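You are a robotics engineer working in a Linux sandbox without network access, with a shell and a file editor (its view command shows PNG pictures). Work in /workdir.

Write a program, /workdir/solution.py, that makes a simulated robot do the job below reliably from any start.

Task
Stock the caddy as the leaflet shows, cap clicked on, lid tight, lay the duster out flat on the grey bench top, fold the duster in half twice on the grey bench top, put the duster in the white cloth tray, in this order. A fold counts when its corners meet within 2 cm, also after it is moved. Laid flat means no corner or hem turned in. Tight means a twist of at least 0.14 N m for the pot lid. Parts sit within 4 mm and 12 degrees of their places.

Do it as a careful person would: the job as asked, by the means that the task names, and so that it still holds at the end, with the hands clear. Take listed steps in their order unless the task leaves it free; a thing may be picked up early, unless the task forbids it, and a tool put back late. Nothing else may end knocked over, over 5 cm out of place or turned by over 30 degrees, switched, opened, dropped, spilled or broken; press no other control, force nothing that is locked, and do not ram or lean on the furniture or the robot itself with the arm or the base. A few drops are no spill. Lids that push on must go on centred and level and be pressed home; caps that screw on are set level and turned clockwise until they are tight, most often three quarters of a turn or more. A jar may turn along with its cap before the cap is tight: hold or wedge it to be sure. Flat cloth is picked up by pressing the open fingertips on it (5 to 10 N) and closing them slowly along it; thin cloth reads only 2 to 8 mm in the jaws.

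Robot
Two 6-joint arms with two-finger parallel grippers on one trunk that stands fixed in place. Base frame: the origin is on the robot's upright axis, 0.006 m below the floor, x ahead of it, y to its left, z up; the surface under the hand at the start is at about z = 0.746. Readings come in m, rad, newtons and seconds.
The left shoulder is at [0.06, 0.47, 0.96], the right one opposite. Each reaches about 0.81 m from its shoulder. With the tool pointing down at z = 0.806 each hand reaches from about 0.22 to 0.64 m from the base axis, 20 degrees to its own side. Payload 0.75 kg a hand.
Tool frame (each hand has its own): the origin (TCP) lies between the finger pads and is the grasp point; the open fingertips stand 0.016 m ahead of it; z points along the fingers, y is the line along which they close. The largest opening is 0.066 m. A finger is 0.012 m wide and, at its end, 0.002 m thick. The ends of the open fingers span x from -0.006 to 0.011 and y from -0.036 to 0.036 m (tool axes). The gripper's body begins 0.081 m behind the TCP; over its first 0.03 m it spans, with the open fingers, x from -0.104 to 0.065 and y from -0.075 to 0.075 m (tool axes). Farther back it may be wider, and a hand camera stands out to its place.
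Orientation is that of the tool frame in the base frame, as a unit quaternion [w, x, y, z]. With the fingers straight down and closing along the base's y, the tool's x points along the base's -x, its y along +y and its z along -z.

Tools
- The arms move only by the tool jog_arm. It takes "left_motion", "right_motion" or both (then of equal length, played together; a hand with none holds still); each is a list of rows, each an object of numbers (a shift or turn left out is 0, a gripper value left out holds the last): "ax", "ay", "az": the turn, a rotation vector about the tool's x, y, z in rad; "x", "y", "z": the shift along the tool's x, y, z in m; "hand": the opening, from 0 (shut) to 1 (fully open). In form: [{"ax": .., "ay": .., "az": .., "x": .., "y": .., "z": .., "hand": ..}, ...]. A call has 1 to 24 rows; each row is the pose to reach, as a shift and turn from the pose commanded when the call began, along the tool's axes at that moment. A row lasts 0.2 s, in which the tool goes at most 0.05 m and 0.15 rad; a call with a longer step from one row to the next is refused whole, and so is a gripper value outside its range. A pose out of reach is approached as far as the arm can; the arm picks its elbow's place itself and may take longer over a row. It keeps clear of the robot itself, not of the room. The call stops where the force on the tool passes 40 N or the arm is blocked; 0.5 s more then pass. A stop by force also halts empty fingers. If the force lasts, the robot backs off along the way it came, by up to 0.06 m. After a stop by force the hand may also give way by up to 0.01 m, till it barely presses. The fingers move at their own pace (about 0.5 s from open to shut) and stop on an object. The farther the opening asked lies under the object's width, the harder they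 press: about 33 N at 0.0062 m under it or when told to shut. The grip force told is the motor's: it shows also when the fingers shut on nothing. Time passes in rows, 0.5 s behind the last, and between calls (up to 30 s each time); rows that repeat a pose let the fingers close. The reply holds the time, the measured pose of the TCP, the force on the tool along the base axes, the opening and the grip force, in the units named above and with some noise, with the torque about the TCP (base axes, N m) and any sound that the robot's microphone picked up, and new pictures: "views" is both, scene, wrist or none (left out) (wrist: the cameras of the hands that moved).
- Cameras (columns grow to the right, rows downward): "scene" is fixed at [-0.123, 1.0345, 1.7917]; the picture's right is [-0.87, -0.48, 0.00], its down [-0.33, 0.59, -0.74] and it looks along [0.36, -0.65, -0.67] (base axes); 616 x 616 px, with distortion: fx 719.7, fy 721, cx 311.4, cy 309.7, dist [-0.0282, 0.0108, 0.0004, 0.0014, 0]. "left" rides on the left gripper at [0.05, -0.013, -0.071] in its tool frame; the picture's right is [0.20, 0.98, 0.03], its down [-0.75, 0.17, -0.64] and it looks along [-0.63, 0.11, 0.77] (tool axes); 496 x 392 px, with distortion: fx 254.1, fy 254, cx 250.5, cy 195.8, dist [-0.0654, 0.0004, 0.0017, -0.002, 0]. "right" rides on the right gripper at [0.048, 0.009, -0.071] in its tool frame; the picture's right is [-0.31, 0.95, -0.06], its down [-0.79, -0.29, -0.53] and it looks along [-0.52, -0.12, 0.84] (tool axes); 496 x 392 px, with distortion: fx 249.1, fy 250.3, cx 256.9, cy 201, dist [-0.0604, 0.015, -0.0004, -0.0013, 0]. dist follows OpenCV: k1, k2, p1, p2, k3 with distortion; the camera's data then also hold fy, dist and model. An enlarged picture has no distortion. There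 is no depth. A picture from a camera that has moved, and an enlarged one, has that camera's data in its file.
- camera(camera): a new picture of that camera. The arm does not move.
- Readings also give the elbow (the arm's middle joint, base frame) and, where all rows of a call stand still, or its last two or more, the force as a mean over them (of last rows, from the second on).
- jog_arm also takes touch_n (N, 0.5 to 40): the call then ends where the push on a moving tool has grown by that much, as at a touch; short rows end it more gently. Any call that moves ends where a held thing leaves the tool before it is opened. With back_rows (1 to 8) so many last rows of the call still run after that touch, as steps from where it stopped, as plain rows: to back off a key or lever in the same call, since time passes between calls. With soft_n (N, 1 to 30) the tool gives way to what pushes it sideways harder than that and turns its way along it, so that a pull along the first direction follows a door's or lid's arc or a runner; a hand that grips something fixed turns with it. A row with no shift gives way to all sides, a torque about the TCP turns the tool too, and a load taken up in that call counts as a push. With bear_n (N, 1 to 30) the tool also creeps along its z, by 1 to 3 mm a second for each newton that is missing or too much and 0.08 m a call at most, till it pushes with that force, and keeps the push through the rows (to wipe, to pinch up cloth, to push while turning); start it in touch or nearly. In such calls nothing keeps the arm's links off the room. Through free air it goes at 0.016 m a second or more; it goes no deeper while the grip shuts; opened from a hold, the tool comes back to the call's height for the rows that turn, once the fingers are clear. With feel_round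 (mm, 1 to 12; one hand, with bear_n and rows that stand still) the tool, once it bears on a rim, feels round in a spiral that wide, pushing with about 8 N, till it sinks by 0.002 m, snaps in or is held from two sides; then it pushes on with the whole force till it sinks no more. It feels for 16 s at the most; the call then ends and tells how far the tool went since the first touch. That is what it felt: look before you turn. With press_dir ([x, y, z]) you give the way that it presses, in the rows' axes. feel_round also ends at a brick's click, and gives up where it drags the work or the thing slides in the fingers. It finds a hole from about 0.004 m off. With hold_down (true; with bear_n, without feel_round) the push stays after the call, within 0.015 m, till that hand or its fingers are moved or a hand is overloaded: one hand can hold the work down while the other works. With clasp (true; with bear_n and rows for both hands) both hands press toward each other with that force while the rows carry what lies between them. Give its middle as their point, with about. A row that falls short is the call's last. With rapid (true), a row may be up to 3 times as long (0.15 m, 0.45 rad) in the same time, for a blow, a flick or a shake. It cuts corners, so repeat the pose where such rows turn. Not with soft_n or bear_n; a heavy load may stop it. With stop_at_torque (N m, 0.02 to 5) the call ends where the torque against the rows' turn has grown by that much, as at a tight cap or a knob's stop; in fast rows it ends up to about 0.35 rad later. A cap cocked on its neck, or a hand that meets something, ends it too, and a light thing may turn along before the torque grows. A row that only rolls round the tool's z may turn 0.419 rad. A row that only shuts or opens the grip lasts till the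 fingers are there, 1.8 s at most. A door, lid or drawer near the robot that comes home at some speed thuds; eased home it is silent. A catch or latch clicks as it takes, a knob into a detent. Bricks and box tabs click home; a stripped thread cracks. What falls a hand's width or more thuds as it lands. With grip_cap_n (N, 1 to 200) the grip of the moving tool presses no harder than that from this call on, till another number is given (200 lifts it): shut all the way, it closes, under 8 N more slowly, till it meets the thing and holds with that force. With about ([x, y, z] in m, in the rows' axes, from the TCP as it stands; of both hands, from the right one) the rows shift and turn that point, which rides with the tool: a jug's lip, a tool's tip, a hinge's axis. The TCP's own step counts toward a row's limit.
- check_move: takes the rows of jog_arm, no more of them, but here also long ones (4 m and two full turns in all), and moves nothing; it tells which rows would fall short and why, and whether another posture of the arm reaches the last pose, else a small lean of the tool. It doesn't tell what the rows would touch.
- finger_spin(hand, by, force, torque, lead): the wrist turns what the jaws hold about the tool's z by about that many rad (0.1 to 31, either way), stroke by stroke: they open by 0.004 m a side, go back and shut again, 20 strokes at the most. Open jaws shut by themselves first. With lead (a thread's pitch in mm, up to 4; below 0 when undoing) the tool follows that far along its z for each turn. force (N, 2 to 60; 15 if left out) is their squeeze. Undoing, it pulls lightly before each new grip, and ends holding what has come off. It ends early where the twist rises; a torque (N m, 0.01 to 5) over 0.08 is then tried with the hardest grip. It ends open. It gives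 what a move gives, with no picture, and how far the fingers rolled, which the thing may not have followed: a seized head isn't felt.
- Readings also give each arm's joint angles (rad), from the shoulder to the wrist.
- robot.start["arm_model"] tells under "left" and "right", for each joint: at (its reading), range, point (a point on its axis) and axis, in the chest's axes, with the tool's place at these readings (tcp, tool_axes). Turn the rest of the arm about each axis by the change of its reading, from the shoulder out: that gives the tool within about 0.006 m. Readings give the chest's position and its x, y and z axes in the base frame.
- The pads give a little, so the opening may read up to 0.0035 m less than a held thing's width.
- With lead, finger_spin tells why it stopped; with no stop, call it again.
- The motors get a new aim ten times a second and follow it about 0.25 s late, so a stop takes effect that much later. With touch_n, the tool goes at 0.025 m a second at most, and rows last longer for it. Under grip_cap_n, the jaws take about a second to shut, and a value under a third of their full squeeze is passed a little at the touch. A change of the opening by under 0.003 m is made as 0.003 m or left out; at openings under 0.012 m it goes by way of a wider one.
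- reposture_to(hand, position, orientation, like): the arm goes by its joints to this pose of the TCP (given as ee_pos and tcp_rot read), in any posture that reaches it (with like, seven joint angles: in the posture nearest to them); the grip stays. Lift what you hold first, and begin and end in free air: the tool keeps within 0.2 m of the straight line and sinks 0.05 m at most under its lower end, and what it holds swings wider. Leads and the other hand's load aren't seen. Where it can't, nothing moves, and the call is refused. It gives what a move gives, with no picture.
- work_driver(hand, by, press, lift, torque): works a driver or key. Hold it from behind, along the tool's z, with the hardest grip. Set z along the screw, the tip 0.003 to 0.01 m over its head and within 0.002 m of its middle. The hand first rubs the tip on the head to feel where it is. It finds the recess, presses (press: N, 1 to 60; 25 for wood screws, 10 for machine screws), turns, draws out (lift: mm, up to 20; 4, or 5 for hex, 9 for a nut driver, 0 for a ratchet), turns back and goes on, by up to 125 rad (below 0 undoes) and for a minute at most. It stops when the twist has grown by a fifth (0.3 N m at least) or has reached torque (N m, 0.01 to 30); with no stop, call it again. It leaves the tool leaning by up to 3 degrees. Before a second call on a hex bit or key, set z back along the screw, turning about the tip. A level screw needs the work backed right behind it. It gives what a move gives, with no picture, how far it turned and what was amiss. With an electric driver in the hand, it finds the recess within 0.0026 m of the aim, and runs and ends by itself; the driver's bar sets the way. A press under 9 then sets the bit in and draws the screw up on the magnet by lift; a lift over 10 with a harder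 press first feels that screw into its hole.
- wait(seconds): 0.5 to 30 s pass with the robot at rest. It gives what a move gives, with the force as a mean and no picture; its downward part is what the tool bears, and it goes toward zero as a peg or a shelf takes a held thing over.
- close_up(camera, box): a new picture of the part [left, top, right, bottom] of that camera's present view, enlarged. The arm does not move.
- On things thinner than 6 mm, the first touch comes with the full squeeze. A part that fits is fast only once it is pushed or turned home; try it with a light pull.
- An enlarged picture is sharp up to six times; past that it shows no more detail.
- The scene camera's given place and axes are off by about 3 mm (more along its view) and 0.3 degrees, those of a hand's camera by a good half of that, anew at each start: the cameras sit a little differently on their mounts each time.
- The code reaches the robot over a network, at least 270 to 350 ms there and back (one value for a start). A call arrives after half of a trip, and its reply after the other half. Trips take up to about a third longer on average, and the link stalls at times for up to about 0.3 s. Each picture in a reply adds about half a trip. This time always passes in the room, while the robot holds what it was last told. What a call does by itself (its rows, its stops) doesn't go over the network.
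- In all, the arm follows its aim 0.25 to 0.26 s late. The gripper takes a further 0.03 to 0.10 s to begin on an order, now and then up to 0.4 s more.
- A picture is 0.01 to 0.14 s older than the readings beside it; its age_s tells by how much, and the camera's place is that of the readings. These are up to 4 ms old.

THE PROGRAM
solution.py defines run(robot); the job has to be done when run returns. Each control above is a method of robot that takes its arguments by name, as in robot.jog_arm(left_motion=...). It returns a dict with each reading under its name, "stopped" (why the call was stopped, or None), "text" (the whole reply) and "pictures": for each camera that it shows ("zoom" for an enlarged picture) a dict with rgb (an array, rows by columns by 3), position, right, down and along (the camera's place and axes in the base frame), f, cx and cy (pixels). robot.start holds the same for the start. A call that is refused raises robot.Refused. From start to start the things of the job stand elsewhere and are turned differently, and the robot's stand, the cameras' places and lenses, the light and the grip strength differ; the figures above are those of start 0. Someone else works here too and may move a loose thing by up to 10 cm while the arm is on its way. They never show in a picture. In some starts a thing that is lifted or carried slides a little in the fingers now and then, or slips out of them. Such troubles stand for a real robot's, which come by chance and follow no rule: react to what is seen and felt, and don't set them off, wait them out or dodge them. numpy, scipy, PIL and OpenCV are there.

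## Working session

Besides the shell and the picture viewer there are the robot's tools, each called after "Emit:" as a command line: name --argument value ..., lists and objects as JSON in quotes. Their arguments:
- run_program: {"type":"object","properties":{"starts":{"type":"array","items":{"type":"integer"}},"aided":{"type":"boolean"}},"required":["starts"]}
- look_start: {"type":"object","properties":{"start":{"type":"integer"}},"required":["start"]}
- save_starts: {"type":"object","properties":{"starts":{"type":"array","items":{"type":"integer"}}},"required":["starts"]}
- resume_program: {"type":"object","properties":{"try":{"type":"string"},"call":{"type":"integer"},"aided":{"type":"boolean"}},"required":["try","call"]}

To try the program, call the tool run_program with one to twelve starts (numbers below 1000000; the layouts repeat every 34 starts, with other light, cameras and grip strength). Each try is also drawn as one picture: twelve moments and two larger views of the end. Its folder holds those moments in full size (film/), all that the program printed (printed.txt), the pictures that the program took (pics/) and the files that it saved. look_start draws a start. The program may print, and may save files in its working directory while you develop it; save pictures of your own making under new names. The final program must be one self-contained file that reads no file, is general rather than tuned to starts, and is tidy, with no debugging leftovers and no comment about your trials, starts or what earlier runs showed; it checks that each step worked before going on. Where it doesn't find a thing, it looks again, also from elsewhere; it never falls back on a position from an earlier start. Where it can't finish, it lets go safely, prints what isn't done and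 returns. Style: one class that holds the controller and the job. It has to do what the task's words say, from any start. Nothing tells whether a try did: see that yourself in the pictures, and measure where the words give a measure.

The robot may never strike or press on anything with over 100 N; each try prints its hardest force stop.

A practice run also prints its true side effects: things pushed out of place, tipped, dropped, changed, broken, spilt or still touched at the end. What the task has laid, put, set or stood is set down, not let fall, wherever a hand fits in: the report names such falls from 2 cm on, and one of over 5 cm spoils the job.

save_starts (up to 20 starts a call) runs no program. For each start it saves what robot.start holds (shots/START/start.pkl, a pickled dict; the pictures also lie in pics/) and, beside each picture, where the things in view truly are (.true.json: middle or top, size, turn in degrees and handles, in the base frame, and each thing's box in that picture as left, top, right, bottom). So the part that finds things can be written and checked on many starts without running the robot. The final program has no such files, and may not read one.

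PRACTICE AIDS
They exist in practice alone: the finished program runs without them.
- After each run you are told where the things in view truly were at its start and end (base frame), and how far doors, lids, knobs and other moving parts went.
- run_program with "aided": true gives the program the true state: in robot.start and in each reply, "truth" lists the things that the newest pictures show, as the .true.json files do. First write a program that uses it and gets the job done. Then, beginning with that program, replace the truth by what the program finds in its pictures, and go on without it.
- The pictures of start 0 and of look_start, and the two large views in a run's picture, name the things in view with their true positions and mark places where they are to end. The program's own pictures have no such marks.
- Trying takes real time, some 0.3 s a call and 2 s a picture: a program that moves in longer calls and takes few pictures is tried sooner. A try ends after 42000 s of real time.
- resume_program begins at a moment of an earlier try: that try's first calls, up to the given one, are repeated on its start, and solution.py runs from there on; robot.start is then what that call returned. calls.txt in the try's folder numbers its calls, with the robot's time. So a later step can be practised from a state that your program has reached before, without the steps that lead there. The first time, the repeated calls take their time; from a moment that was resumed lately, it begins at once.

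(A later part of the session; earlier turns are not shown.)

View /workdir/tmp/o.png

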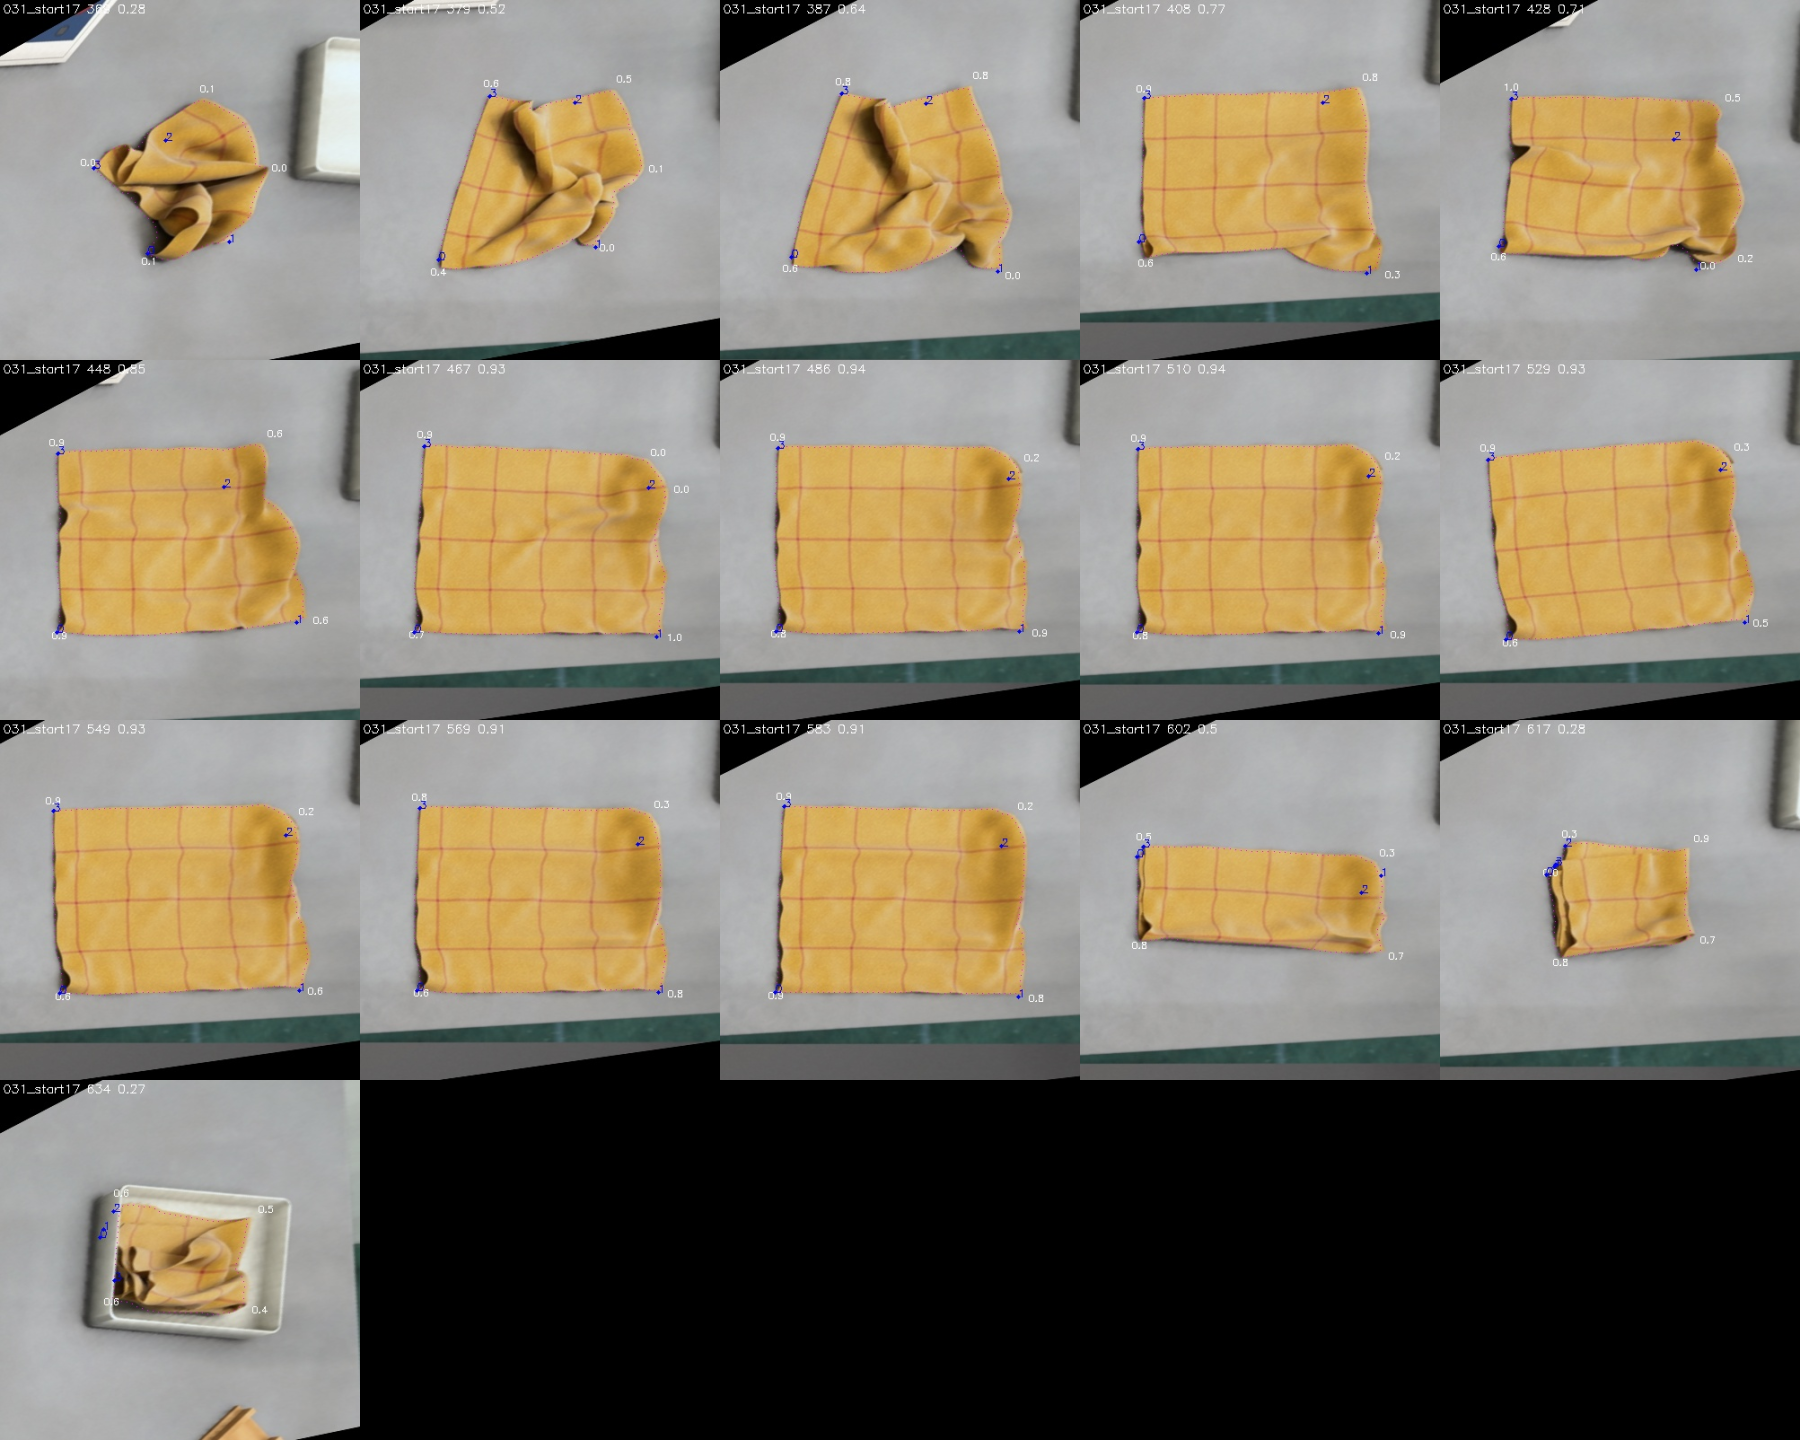

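```bash
cd /workdir && wc -l src/*.py dev/*.py && cat src/70_cloth.py
```

```text
   280 src/10_head.py
   433 src/20_vision.py
   184 src/30_control.py
    84 src/35_plan.py
   234 src/40_look.py
   182 src/50_find.py
   488 src/60_stock.py
   388 src/70_cloth.py
    75 src/90_job.py
    51 dev/base.py
    10 dev/ed.py
    79 dev/harness.py
  2428 dev/lib.py
    16 dev/util.py
    22 dev/vis0.py
  4954 total

    # ------------------------------------------------------------ room for the duster

    def towing(self, shift):
        """How to tow the caddy by the can that stands in it: (tool pose, opening) or None."""
        hand, here = self.stocker, self.place["caddy"]
        holds = [self.best_hold(hand, ("can", grip_of(GRIP_AT["can"] - 0.01, lean))) for lean in LEANS]
        self.move_caddy(shifted(here, shift))
        options = [(ease + later - 0.5 * np.arccos(-tool[2, 2]), tool, width) for ease, tool, width in filter(None, holds)
                   for later in [self.ease(hand, shifted(tool, shift), width, ("can",))] if later is not None
                   and np.abs(self.posture(hand, tool) - self.posture(hand, shifted(tool, shift))).max() < 1.3]
        self.move_caddy(here)
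        return max(options, key=lambda option: option[0])[1:] if options else None

    def tow_caddy(self, shift, tool, width):
        hand, before = self.stocker, self.seat("can")[:3, 3]
        self.travel(hand, self.posture(hand, shifted(tool, 0.085 * UP)), width)
        self.track_caddy(self.look(hand, self.caddy_corners()))
        tool = shifted(tool, self.seat("can")[:3, 3] - before)
        self.approach(hand, tool, (0.01, 0.0))
        self.close_on(hand, "can", self.seat("can"))
        self.held[hand] = None
        self.lost["caddy"] = self.place["caddy"][:3, 3]
        self.slide(hand, shifted(tool, shift), 0.01, touching=True)
        self.note('towed', shift, (self.tool(hand) - shifted(tool, shift))[:3, 3] * 1000, self.force(hand))  #D
        self.move_caddy(shifted(self.place["caddy"], shift))
        self.slide(hand, self.tool(hand), touching=True)
        self.set_jaws(hand, width)
        self.slide(hand, shifted(self.tool(hand), 0.09 * UP))
        self.refind_caddy()
        del self.lost["caddy"]
        self.note('   now', self.place["caddy"][:3, 3], [(n, self.true(n)['centre'][2], self.true(n)['tilt']) for n in ('can', 'oil', 'cap') if self.true(n)])  #D

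    def clear_site(self):
        """Choose where the duster is to lie flat, and draw the caddy aside if it is in the way."""
        ring = even_ring(box_corners(DUSTER_SIZE)[:4], 0.0435)
        sites = np.array([pose(about_z(yaw), spot) for yaw in np.arange(-3, 4) * 0.1
                          for spot in level_grid(np.array([0.44, -0.02, self.level]), 0.15, 0.015).reshape(-1, 3)])
        rims = ring @ sites[:, :3, :3].transpose(0, 2, 1) + sites[:, None, :3, 3]

        def room(name, frame, enough):
            gaps = distance_to(name, frame, rims.reshape(-1, 3) + 0.003 * UP).reshape(len(sites), -1)
            return -np.maximum(enough - gaps.min(1), 0) ** 2

        reach = np.max([length(flat(sites[:, :3, 3] + sites[:, :3, :3] @ [0.11, -0.145 * SENSE[hand], 0] - SHOULDER[hand]))
                        for hand in HANDS], 0)
        merit = (sum(room(name, self.place[name], 0.07) for name in ("tray", "rest", "leaflet") if name in self.place)
                 - np.maximum(0.06 - self.bench_margin(rims).min(1), 0) ** 2 - 0.5 * np.maximum(reach - 0.58, 0) ** 2)
        caddy, options = self.place["caddy"], []
        for far, way in [(0.0, 0.0), *itertools.product(np.arange(0.04, 0.33, 0.04), np.arange(-3, 4) * 0.15)]:
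            shift = -far * heading(bearing(caddy[:, 0]) + way)
            ends = [shifted(caddy, shift) @ hinge(about_z(swerve), np.r_[HOLES["can"][:2], 0]) for swerve in (0.0, way + 0.25)]
            edge = np.vstack([even_ring(self.caddy_corners(end)[:4], 0.02) for end in ends])
            if not far or (self.bench_margin(edge).min() > 0.02 and all(
                    distance_to(name, self.place[name], edge).min() > 0.025 for name in ("leaflet", "tray", "rest") if name in self.place)):
                total = merit + 0.6 * room("caddy", shifted(caddy, shift), 0.12)
                options.append((total.max() - 0.0006 * (far > 0) - 0.003 * far - 0.0008 * abs(way), shift, sites[total.argmax()]))
        for score, shift, self.site in sorted(options, key=lambda option: -option[0]):
            self.note('site', score * 1e3, shift, self.site[:3, 3], bearing(self.site[:, 0]))  #D
            if not shift.any():
                break
            towing = self.towing(shift)
            if towing:
                return self.tow_caddy(shift, *towing)

    # ------------------------------------------------------------ handling cloth

    def cloth_share(self, view, spots):
        """How much like the duster some places on the bench look."""
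        pixels = project(view, spots)
        share = sample(tint(view, "cloth"), pixels)
        for name in ("rest", "oil", "rod", "brush"):
            if name in self.place:
                hull = cv2.convexHull(project(view, self.extent(name, margin=0.004)).clip(-9999, 9999).astype(np.int32))
                share *= sample(cv2.fillConvexPoly(np.ones(view["size"][::-1], np.float32), hull, 0), pixels)
        return share * ~self.on_leaflet(view, spots.reshape(-1, 3)).reshape(share.shape)

    def see_duster(self):
        """The duster's rim, as the scene camera sees it with the arms out of the way."""
        for half in (0.27, 0.27, 0.45, 0.3):
            centre = self.place["duster"][:3, 3]
            grid = level_grid(centre + 0.002 * UP, half, 0.0015)
            self.park(level_grid(centre, 0.22, 0.04).reshape(-1, 3))
            view = self.look("scene", centre + half * heading(np.arange(12) * np.pi / 6))
            mask = (cv2.GaussianBlur(self.cloth_share(view, grid), (0, 0), 1) > 0.5).astype(np.uint8)
            for step in (cv2.MORPH_CLOSE, cv2.MORPH_OPEN):
                mask = cv2.morphologyEx(mask, step, np.ones((5, 5) if step == cv2.MORPH_CLOSE else (3, 3)))
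            contour = max(cv2.findContours(mask, cv2.RETR_EXTERNAL, cv2.CHAIN_APPROX_NONE)[0], key=cv2.contourArea, default=None)
            if contour is None or cv2.contourArea(contour) < 3000:
                continue
            rim = even_ring(ndimage.gaussian_filter1d(grid[contour[:, 0, 1], contour[:, 0, 0]], 1, axis=0, mode="wrap"))
            rim = rim - 0.002 * UP
            self.place["duster"] = pose(np.eye(3), (rim.min(0) + rim.max(0)) / 2)
            if in_picture(view, project(view, rim), 5).all() and np.abs(rim - centre).max() < half - 0.005:
                self.cloth_note(view, rim)  #D
                return rim
        raise RuntimeError("the duster was not found")

    def tips(self, hand):
        """The pose of the fingertips."""
        return self.tool(hand) @ pose(np.eye(3), TIPS)

    def sweep(self, stops, step=0.02, widths=None, touching=True):
        """Move the fingertips of one or both hands, in step, through some poses."""
        paths, last = {hand: [] for hand in stops[0]}, {hand: self.tips(hand) for hand in stops[0]}
        for stop in stops:
            moves = np.array([six_of(inverse(last[hand]) @ stop[hand]) for hand in stop])
            for part, hand in itertools.product(self.eased(max(length(moves[:, :3]).max() / 0.12,
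                                                               length(moves[:, 3:]).max() / step)), stop):
                frame = between(last[hand], stop[hand], part)
                paths[hand].append(self.posture(hand, self.within_reach(hand, frame[:3, :3], frame[:3, 3])))
            last = stop
        self.follow(paths, widths, touching)

    def stance(self, hand, spot, across, moves=()):
        """The best pose of fingertips that stand level round a spot, close along a way and can make some moves."""
        options = []
        for flip, lean in itertools.product((-1, 1), np.arange(-5, 6) * 0.17):
            tips = pose(pointing_down(bearing(across) + flip * np.pi / 2, lean), spot)
            tools = [move @ tips @ pose(np.eye(3), -TIPS) for move in (np.eye(4), *moves)]
            eases = [self.ease(hand, tool, 0.05, ()) for tool in tools]
            if None not in eases and np.ptp([self.posture(hand, tool) for tool in tools], axis=0).max() < 2.6:
                options.append((np.mean(eases) - 0.6 * abs(lean), tips))
        return max(options, key=lambda option: option[0], default=None)

    def press(self, stances, widths, force, moves=None, parts=0.0):
        """Work the jaws through some openings, and go parts of a way, while the fingertips bear on the bench."""
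        widths, parts = np.broadcast_arrays(widths, parts)
        aims = {}
        for hand, tips in stances.items():
            tool, move = tips @ pose(np.eye(3), -TIPS), (moves or {}).get(hand, 0 * UP)
            path = [self.posture(hand, shifted(tool, part * move)) for part in parts]
            aims[hand] = self.lead(hand, path) + [self.strain(hand, q, force * ramp(i, -1, 1)) for i, q in enumerate(path)]
        self.play(aims, dict.fromkeys(stances, widths))

    def holds_cloth(self, hand):
        return 0.0008 < self.width(hand) < 0.02

    def check_hold(self, hands):
        if not all(map(self.holds_cloth, hands)):
            raise RuntimeError("the duster slipped out of the fingers")

    @staticmethod
    def raised(stances, height, moves=None, part=1.0):
        return {hand: shifted(tips, height * UP + part * (moves or {}).get(hand, 0.0)) for hand, tips in stances.items()}

    def hover_over(self, stances, height, width):
        goals = {hand: self.posture(hand, self.within_reach(hand, tips[:3, :3], tips[:3, 3]))
                 for hand, tips in self.raised(stances, height).items()}
        if len(goals) == 1:
            return self.travel(*goals.popitem(), width)
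        self.follow({hand: self.route(hand, q) for hand, q in goals.items()}, dict.fromkeys(goals, width))

    def take_aim(self, stances, rim):
        """Come over some stances and correct them by how each hand's own camera sees the duster's rim."""
        self.hover_over(stances, 0.13, OPENING)
        edges, aimed = [(rim[::2] + 0.002 * UP, unit(np.roll(rim, -3, 0) - np.roll(rim, 3, 0))[::2], "cloth")], {}
        for hand, tips in stances.items():
            view = self.look(hand)
            frame = fit_pose([view], lambda eye: edges, np.eye(4), [0, 0, 0, 0.004, 0.004, 0], (0.016, 0.012, 0.008))[0]
            grid = level_grid(tips[:3, 3], 0.012, 0.003)
            self.note('aim', hand, frame[:2, 3] * 1000, sample(tint(view, "cloth"), project(view, grid)).mean()); self.draw(view, lambda eye: edges, frame, 'aim')  #D
            if sample(tint(view, "cloth"), project(view, grid)).mean() < 0.3:
                raise RuntimeError("the duster is not where it was")
            aimed[hand] = frame @ tips
        return aimed

    def touch_down(self, stances, width, height=0.016):
        self.sweep([self.raised(stances, height)], 0.025, dict.fromkeys(stances, width), False)
        self.sweep([self.raised(stances, 0.002)], 0.008)

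    def pinch(self, stances, width, outward=None):
        """Gather up the cloth between the fingertips: from both sides, or from outward to a finger that stays."""
        for force in (4.5, 6.5, 8.5):
            self.touch_down(self.raised(stances, 0.0, outward, width / 2), width)
            widths = np.r_[width, np.linspace(width, 0, 8)]
            self.press(stances, widths, force, outward, widths / 2)
            self.play({hand: [self.aim[hand]] for hand in stances}, dict.fromkeys(stances, 0.0))
            for hand in stances: self.note('pinch', hand, force, self.width(hand), self.force(hand), (self.tips(hand) - stances[hand])[:3, 3] * 1000, stances[hand][:2, 3], 'lean', np.arccos(-stances[hand][2, 2]))  #D
            stances = {hand: tips for hand, tips in stances.items() if not self.holds_cloth(hand)}
            if not stances:
                return
            self.press(stances, widths[::-2], 2.0, outward, widths[::-2] / 2)
            width += 0.006
        raise RuntimeError("the fingers don't catch the duster")

    def rub(self, stances, moves, width, force):
        """Draw the fingertips, and the cloth under them, along the bench."""
        self.touch_down(stances, width)
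        self.press(stances, width, force, moves, np.r_[0, 0, self.eased(max(map(length, moves.values())) / 0.014)])
        for hand in stances: self.note('rub', hand, self.force(hand), (self.tips(hand) - self.raised(stances, 0, moves)[hand])[:3, 3] * 1000)  #D
        self.sweep([self.raised({hand: self.tips(hand) for hand in stances}, 0.07)], touching=False)

    # ------------------------------------------------------------ spreading

    def site_corner(self, hand, side, inset=0.0):
        """A corner of the site: side is -1 for the near edge and 1 for the far one."""
        return carry(self.site, (DUSTER_SIZE / 2 - inset) * [side, -SENSE[hand], 0])

    def pull_out(self, rim):
        """Draw that end of a heap's near hem which is farther from its place toward it."""
        options = []
        for owner, hand, way in itertools.product(HANDS, HANDS, np.arange(6) * np.pi / 6):
            goal = self.site_corner(owner, -1, 0.035)
            index = (rim @ self.site[:3, :3] @ [-1.0, -0.6 * SENSE[owner], 0]).argmax()
            spot = rim[index] + 0.014 * unit(rim[index - 15] + rim[(index + 15) % len(rim)] - 2 * rim[index])
            stance = self.stance(hand, spot, heading(way), [pose(np.eye(3), part * (goal - spot)) for part in (0.5, 1.0)])
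            if stance:
                options.append((stance[0] + 10 * length(goal - spot) - 0.5 * abs(heading(way) @ unit(spot - rim[index])),
                                hand, stance[1], goal - spot))
        if not options:
            raise RuntimeError("the duster is out of reach")
        _, hand, tips, move = max(options, key=lambda option: option[0])
        self.note('PULL', hand, tips[:2, 3], move[:2])  #D
        self.take_aim({hand: tips}, rim)
        self.place["duster"] = shifted(self.place["duster"], move / 2)
        self.rub({hand: tips}, {hand: move}, 0.012, 3.0)

    def hem_grips(self, rim):
        """The best two corners to hang the duster by: stances, the ways to the corners and the site's side; or None."""
        corners, options = rim_corners(rim), []
        for first, second in itertools.permutations(corners, 2):
            along = second[0] - first[0]
            inward = unit(np.cross(UP, along))
            beyond = -((rim - first[0]) @ inward).min()
            askew = abs(unit(along) @ self.site[:3, 0])
            if length(along) > 0.24 + 0.07 * askew ** 2 and beyond < 0.06:
                options.append((first[3] + second[3] + 2 * np.exp(-((length(along) - 0.34) / 0.07) ** 2)
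                                - 25 * beyond - 1.5 * askew ** 2, first, second, inward))
        for score, first, second, inward in sorted(options, key=lambda option: -option[0])[:3]:
            side, stances, outward = -np.sign(inward @ self.site[:3, 0]), {}, {}
            ends = [(first[0], first[2], first[1], first[3]), second]
            for hand, (tip, hem, flank, square) in zip(HANDS[::-int(side)], ends):
                outward[hand] = -hem if square > 0.4 else unit(2 * tip - first[0] - second[0])
                spots = tip + 0.022 * inward - np.outer(np.arange(0.052, 0.08, 0.002), outward[hand] - 0.7 * inward)
                spot = spots[np.minimum(ring_depth(rim, spots), 0.018).argmax()]
                move = shifted(hinge(swing(inward, -side * self.site[:3, 0]), spot), self.site_corner(hand, side, 0.03) - spot)
                stances[hand] = self.stance(hand, spot, outward[hand], [pose(np.eye(3), 0.02 * outward[hand]), move])
            self.note('hem', score, side, first[0][:2], first[3], second[0][:2], second[3], [bool(s) for s in stances.values()])  #D
            if all(stances.values()):
                return {hand: stance[1] for hand, stance in stances.items()}, outward, side
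        return None

    def span(self):
        return length(self.tips("left")[:3, 3] - self.tips("right")[:3, 3])

    def hang_and_lay(self, rim, stances, outward, side):
        """Lift the duster by two corners, stretch the hem between them and draw it down on to the site."""
        self.take_aim(stances, rim)
        self.pinch(stances, 0.04, outward)
        left, right = (stances[hand][:3, 3] for hand in HANDS)
        rotation = swing(left - right, self.site[:3, 1])

        def held(back, height, span):
            return {hand: pose(rotation @ stances[hand][:3, :3], carry(
                self.site, [side * (DUSTER_SIZE[0] / 2 - 0.022 - back), -SENSE[hand] * span / 2, height])) for hand in HANDS}

        span = max(length(left - right) - 0.01, 0.2)
        self.place["duster"] = self.site
        self.sweep([self.raised(stances, 0.08), held(0.16, 0.3, span)], 0.025)
        while span < 0.4 and self.span() > span - 0.007:
            self.check_hold(HANDS)
            span += 0.016
            self.sweep([held(0.16, 0.3, span)])
        span = self.span()
        self.note('   span', span, self.force('left'), self.force('right'))  #D
        self.look('scene', carry(self.site, box_corners((0.2, 0.4, 0.32))))  #D
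        self.sweep([held(0.3, 0.28, span), held(0.04, 0.02, span), held(0.0, 0.004, span)], 0.016)
        self.check_hold(HANDS)
        widths = np.r_[0, np.linspace(0, 0.046, 7), 0.046]
        outward = {hand: rotation @ way for hand, way in outward.items()}
        self.press(held(0.0, 0.0, span), widths, 3.0, outward, widths / 2)
        self.sweep([self.raised(held(0.0, 0.07, span), 0.0, outward, 0.023)], touching=False)

    def iron(self, rim):
        box = rim_box(rim)
        near = box[np.argsort(box @ self.site[:3, 0])[:2]]
        near = dict(zip(HANDS, near[np.argsort(-near[:, 1])]))
        for hand in HANDS:
            out = unit(near[hand] - near[OTHER[hand]])
            inward = self.site[:3, 0]
            stances = {hand: self.stance(hand, near[hand] - 0.065 * out + 0.016 * inward, inward),
                       OTHER[hand]: self.stance(OTHER[hand], near[OTHER[hand]] + 0.03 * out + 0.018 * inward, inward)}
            stances = {hand: stance[1] for hand, stance in stances.items()}
            self.hover_over(stances, 0.07, 0.016)
            self.rub(stances, {hand: 0.08 * out}, 0.016, 2.0)

    @staticmethod
    def lies_square(rim, size, slack, dent):
        """Whether a rim is that of a rectangle of this size, with no corner or side dented."""
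        box = rim_box(rim)
        misfit = length(np.roll(box, -1, 0) - box) - np.tile(size, 2)
        return (slack[0] < misfit.min() and misfit.max() < slack[1]
                and length(even_ring(box)[:, None] - rim).min(1).max() < dent)

    def spread_duster(self):
        for _ in range(8):
            rim = self.see_duster()
            self.mark('seen')  #D
            if self.lies_square(rim, DUSTER_SIZE[1::-1], (-0.025, 0.02), 0.015):
                return rim
            grips = self.hem_grips(rim)
            if grips:
                self.hang_and_lay(rim, *grips)
            else:
                self.pull_out(rim)
        raise RuntimeError("the duster doesn't lie flat")

    # ------------------------------------------------------------ folding

    def lay_down(self, ends, way, drop):
        """Lower cloth that hangs from the fingers while they go along a way, so that it lies out behind them; let go."""
        ways = dict.fromkeys(ends, way)
        self.sweep([self.raised(ends, drop + 0.02, ways, -drop - 0.05), self.raised(ends, 0.018, ways, -0.025),
                    self.raised(ends, 0.006)], 0.014)
        self.check_hold(ends)
        for hand in ends: self.look(hand, self.tips(hand)[:3, 3] + box_corners((.16, .16, .02)))  #D
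        widths = np.linspace(0.008, 0.024, 3)
        self.press(self.raised(ends, 0.006), widths, 0.0, ways, widths / 2)
        self.sweep([self.raised(ends, 0.08, ways, 0.035)], 0.015, touching=False)

    def fold(self, rim, spots, way, drop, goal):
        """Lift the duster at some spots of its middle line, so that it hangs double, and lay it down so."""
        shift = goal - np.mean(list(spots.values()), 0)
        stances = {hand: self.stance(hand, spot, way, [pose(np.eye(3), shift)]) for hand, spot in spots.items()}
        if not all(stances.values()):
            raise RuntimeError("the duster is out of reach")
        stances = self.take_aim({hand: stance[1] for hand, stance in stances.items()}, rim)
        self.pinch(stances, 0.045)
        self.sweep([self.raised(stances, drop + 0.045)])
        self.check_hold(stances)
        self.look('scene', self.place["duster"][:3, 3] + box_corners((0.2, 0.3, 0.2)))  #D
        self.lay_down(self.raised(stances, 0.0, dict.fromkeys(stances, shift)), way, drop)

    def fold_lengthwise(self):
        rim = self.see_duster()
        box = rim_box(rim)
        left, right = sorted([(box[1] + box[2]) / 2, (box[3] + box[0]) / 2], key=lambda spot: -spot[1])
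        along = unit(left - right)
        way = np.cross(UP, along)
        self.fold(rim, {"left": left - 0.03 * along, "right": right + 0.03 * along}, way, DUSTER_SIZE[0] / 2 - 0.02,
                  self.site[:3, 3] + 0.06 * way)

    def fold_across(self):
        rim = self.see_duster()
        box = rim_box(rim)
        way = unit(box[1] - box[0] + box[2] - box[3])
        way *= -np.sign(way[1])
        self.fold(rim, {"right": box.mean(0)}, way, DUSTER_SIZE[1] / 2 - 0.02, self.site[:3, 3] + 0.1 * way)

    def find_tray(self):
        """Take the tray's place and turn from above."""
        if "tray" not in self.place:
            self.locate("tray")
        guess = self.place["tray"]
        hand, outline = self.nearer_hand(guess[:3, 3]), outline_of("tray")
        views = [self.look("scene", self.extent("tray", margin=0.1))]
        if self.hover(hand, guess[:3, 3], 0.42):
            views.append(self.look(hand))
        centres = level_grid(guess[:3, 3], 0.11, 0.008).reshape(-1, 3)
        guesses = [frame @ pose(about_z(yaw), 0) for view in views for yaw in (0, np.pi / 2)
                   for _, frame in likely_poses(view, outline, centres, np.arange(0, np.pi, 0.08), 0.006)[:1]]
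        score, frame = max((polish(views, outline, guess, [0, 0, 0.05, 0.008, 0.008, 0], 0 * UP) for guess in guesses),
                           key=lambda entry: entry[0])
        self.note('tray', score, self.miss('tray', frame), np.degrees(bearing(frame[:, 0])))  #D
        for view in views: self.draw(view, outline, frame, 'tray')  #D
        self.place["tray"] = frame

    def put_away(self):
        rim = self.see_duster()
        box, tray = rim_box(rim), self.place["tray"]
        loose, crease = sorted([(box[1] + box[2]) / 2, (box[3] + box[0]) / 2], key=lambda spot: -spot[1])
        hand, outward = "right", unit(crease - loose)
        spot, drop = crease - 0.03 * outward, length(crease - loose) - 0.03
        way = tray[:3, 0] * np.sign(tray[:3, 0] @ outward)
        move = shifted(hinge(swing(outward, way), spot), tray[:3, 3] + (drop / 2 - 0.015) * way + 0.006 * UP - spot)
        stance = self.stance(hand, spot, outward, [shifted(move, 0.03 * UP)])
        if not stance:
            raise RuntimeError("the tray is out of reach")
        stances = self.take_aim({hand: stance[1]}, rim)
        self.pinch(stances, 0.045, {hand: outward})
        self.look(hand, self.tips(hand)[:3, 3] + box_corners((.16, .16, .02)))  #D
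        self.sweep([self.raised(stances, drop + 0.06, {hand: outward}, -0.6 * drop),
                    self.raised({hand: move @ stances[hand]}, drop + 0.06, {hand: way}, -drop)])
        self.look('scene', self.tips(hand)[:3, 3] - 0.2 * UP + box_corners((0.2, 0.2, 0.2)))  #D
        self.place["duster"] = tray
        self.lay_down({hand: move @ stances[hand]}, way, drop)
        self.see_duster()
```

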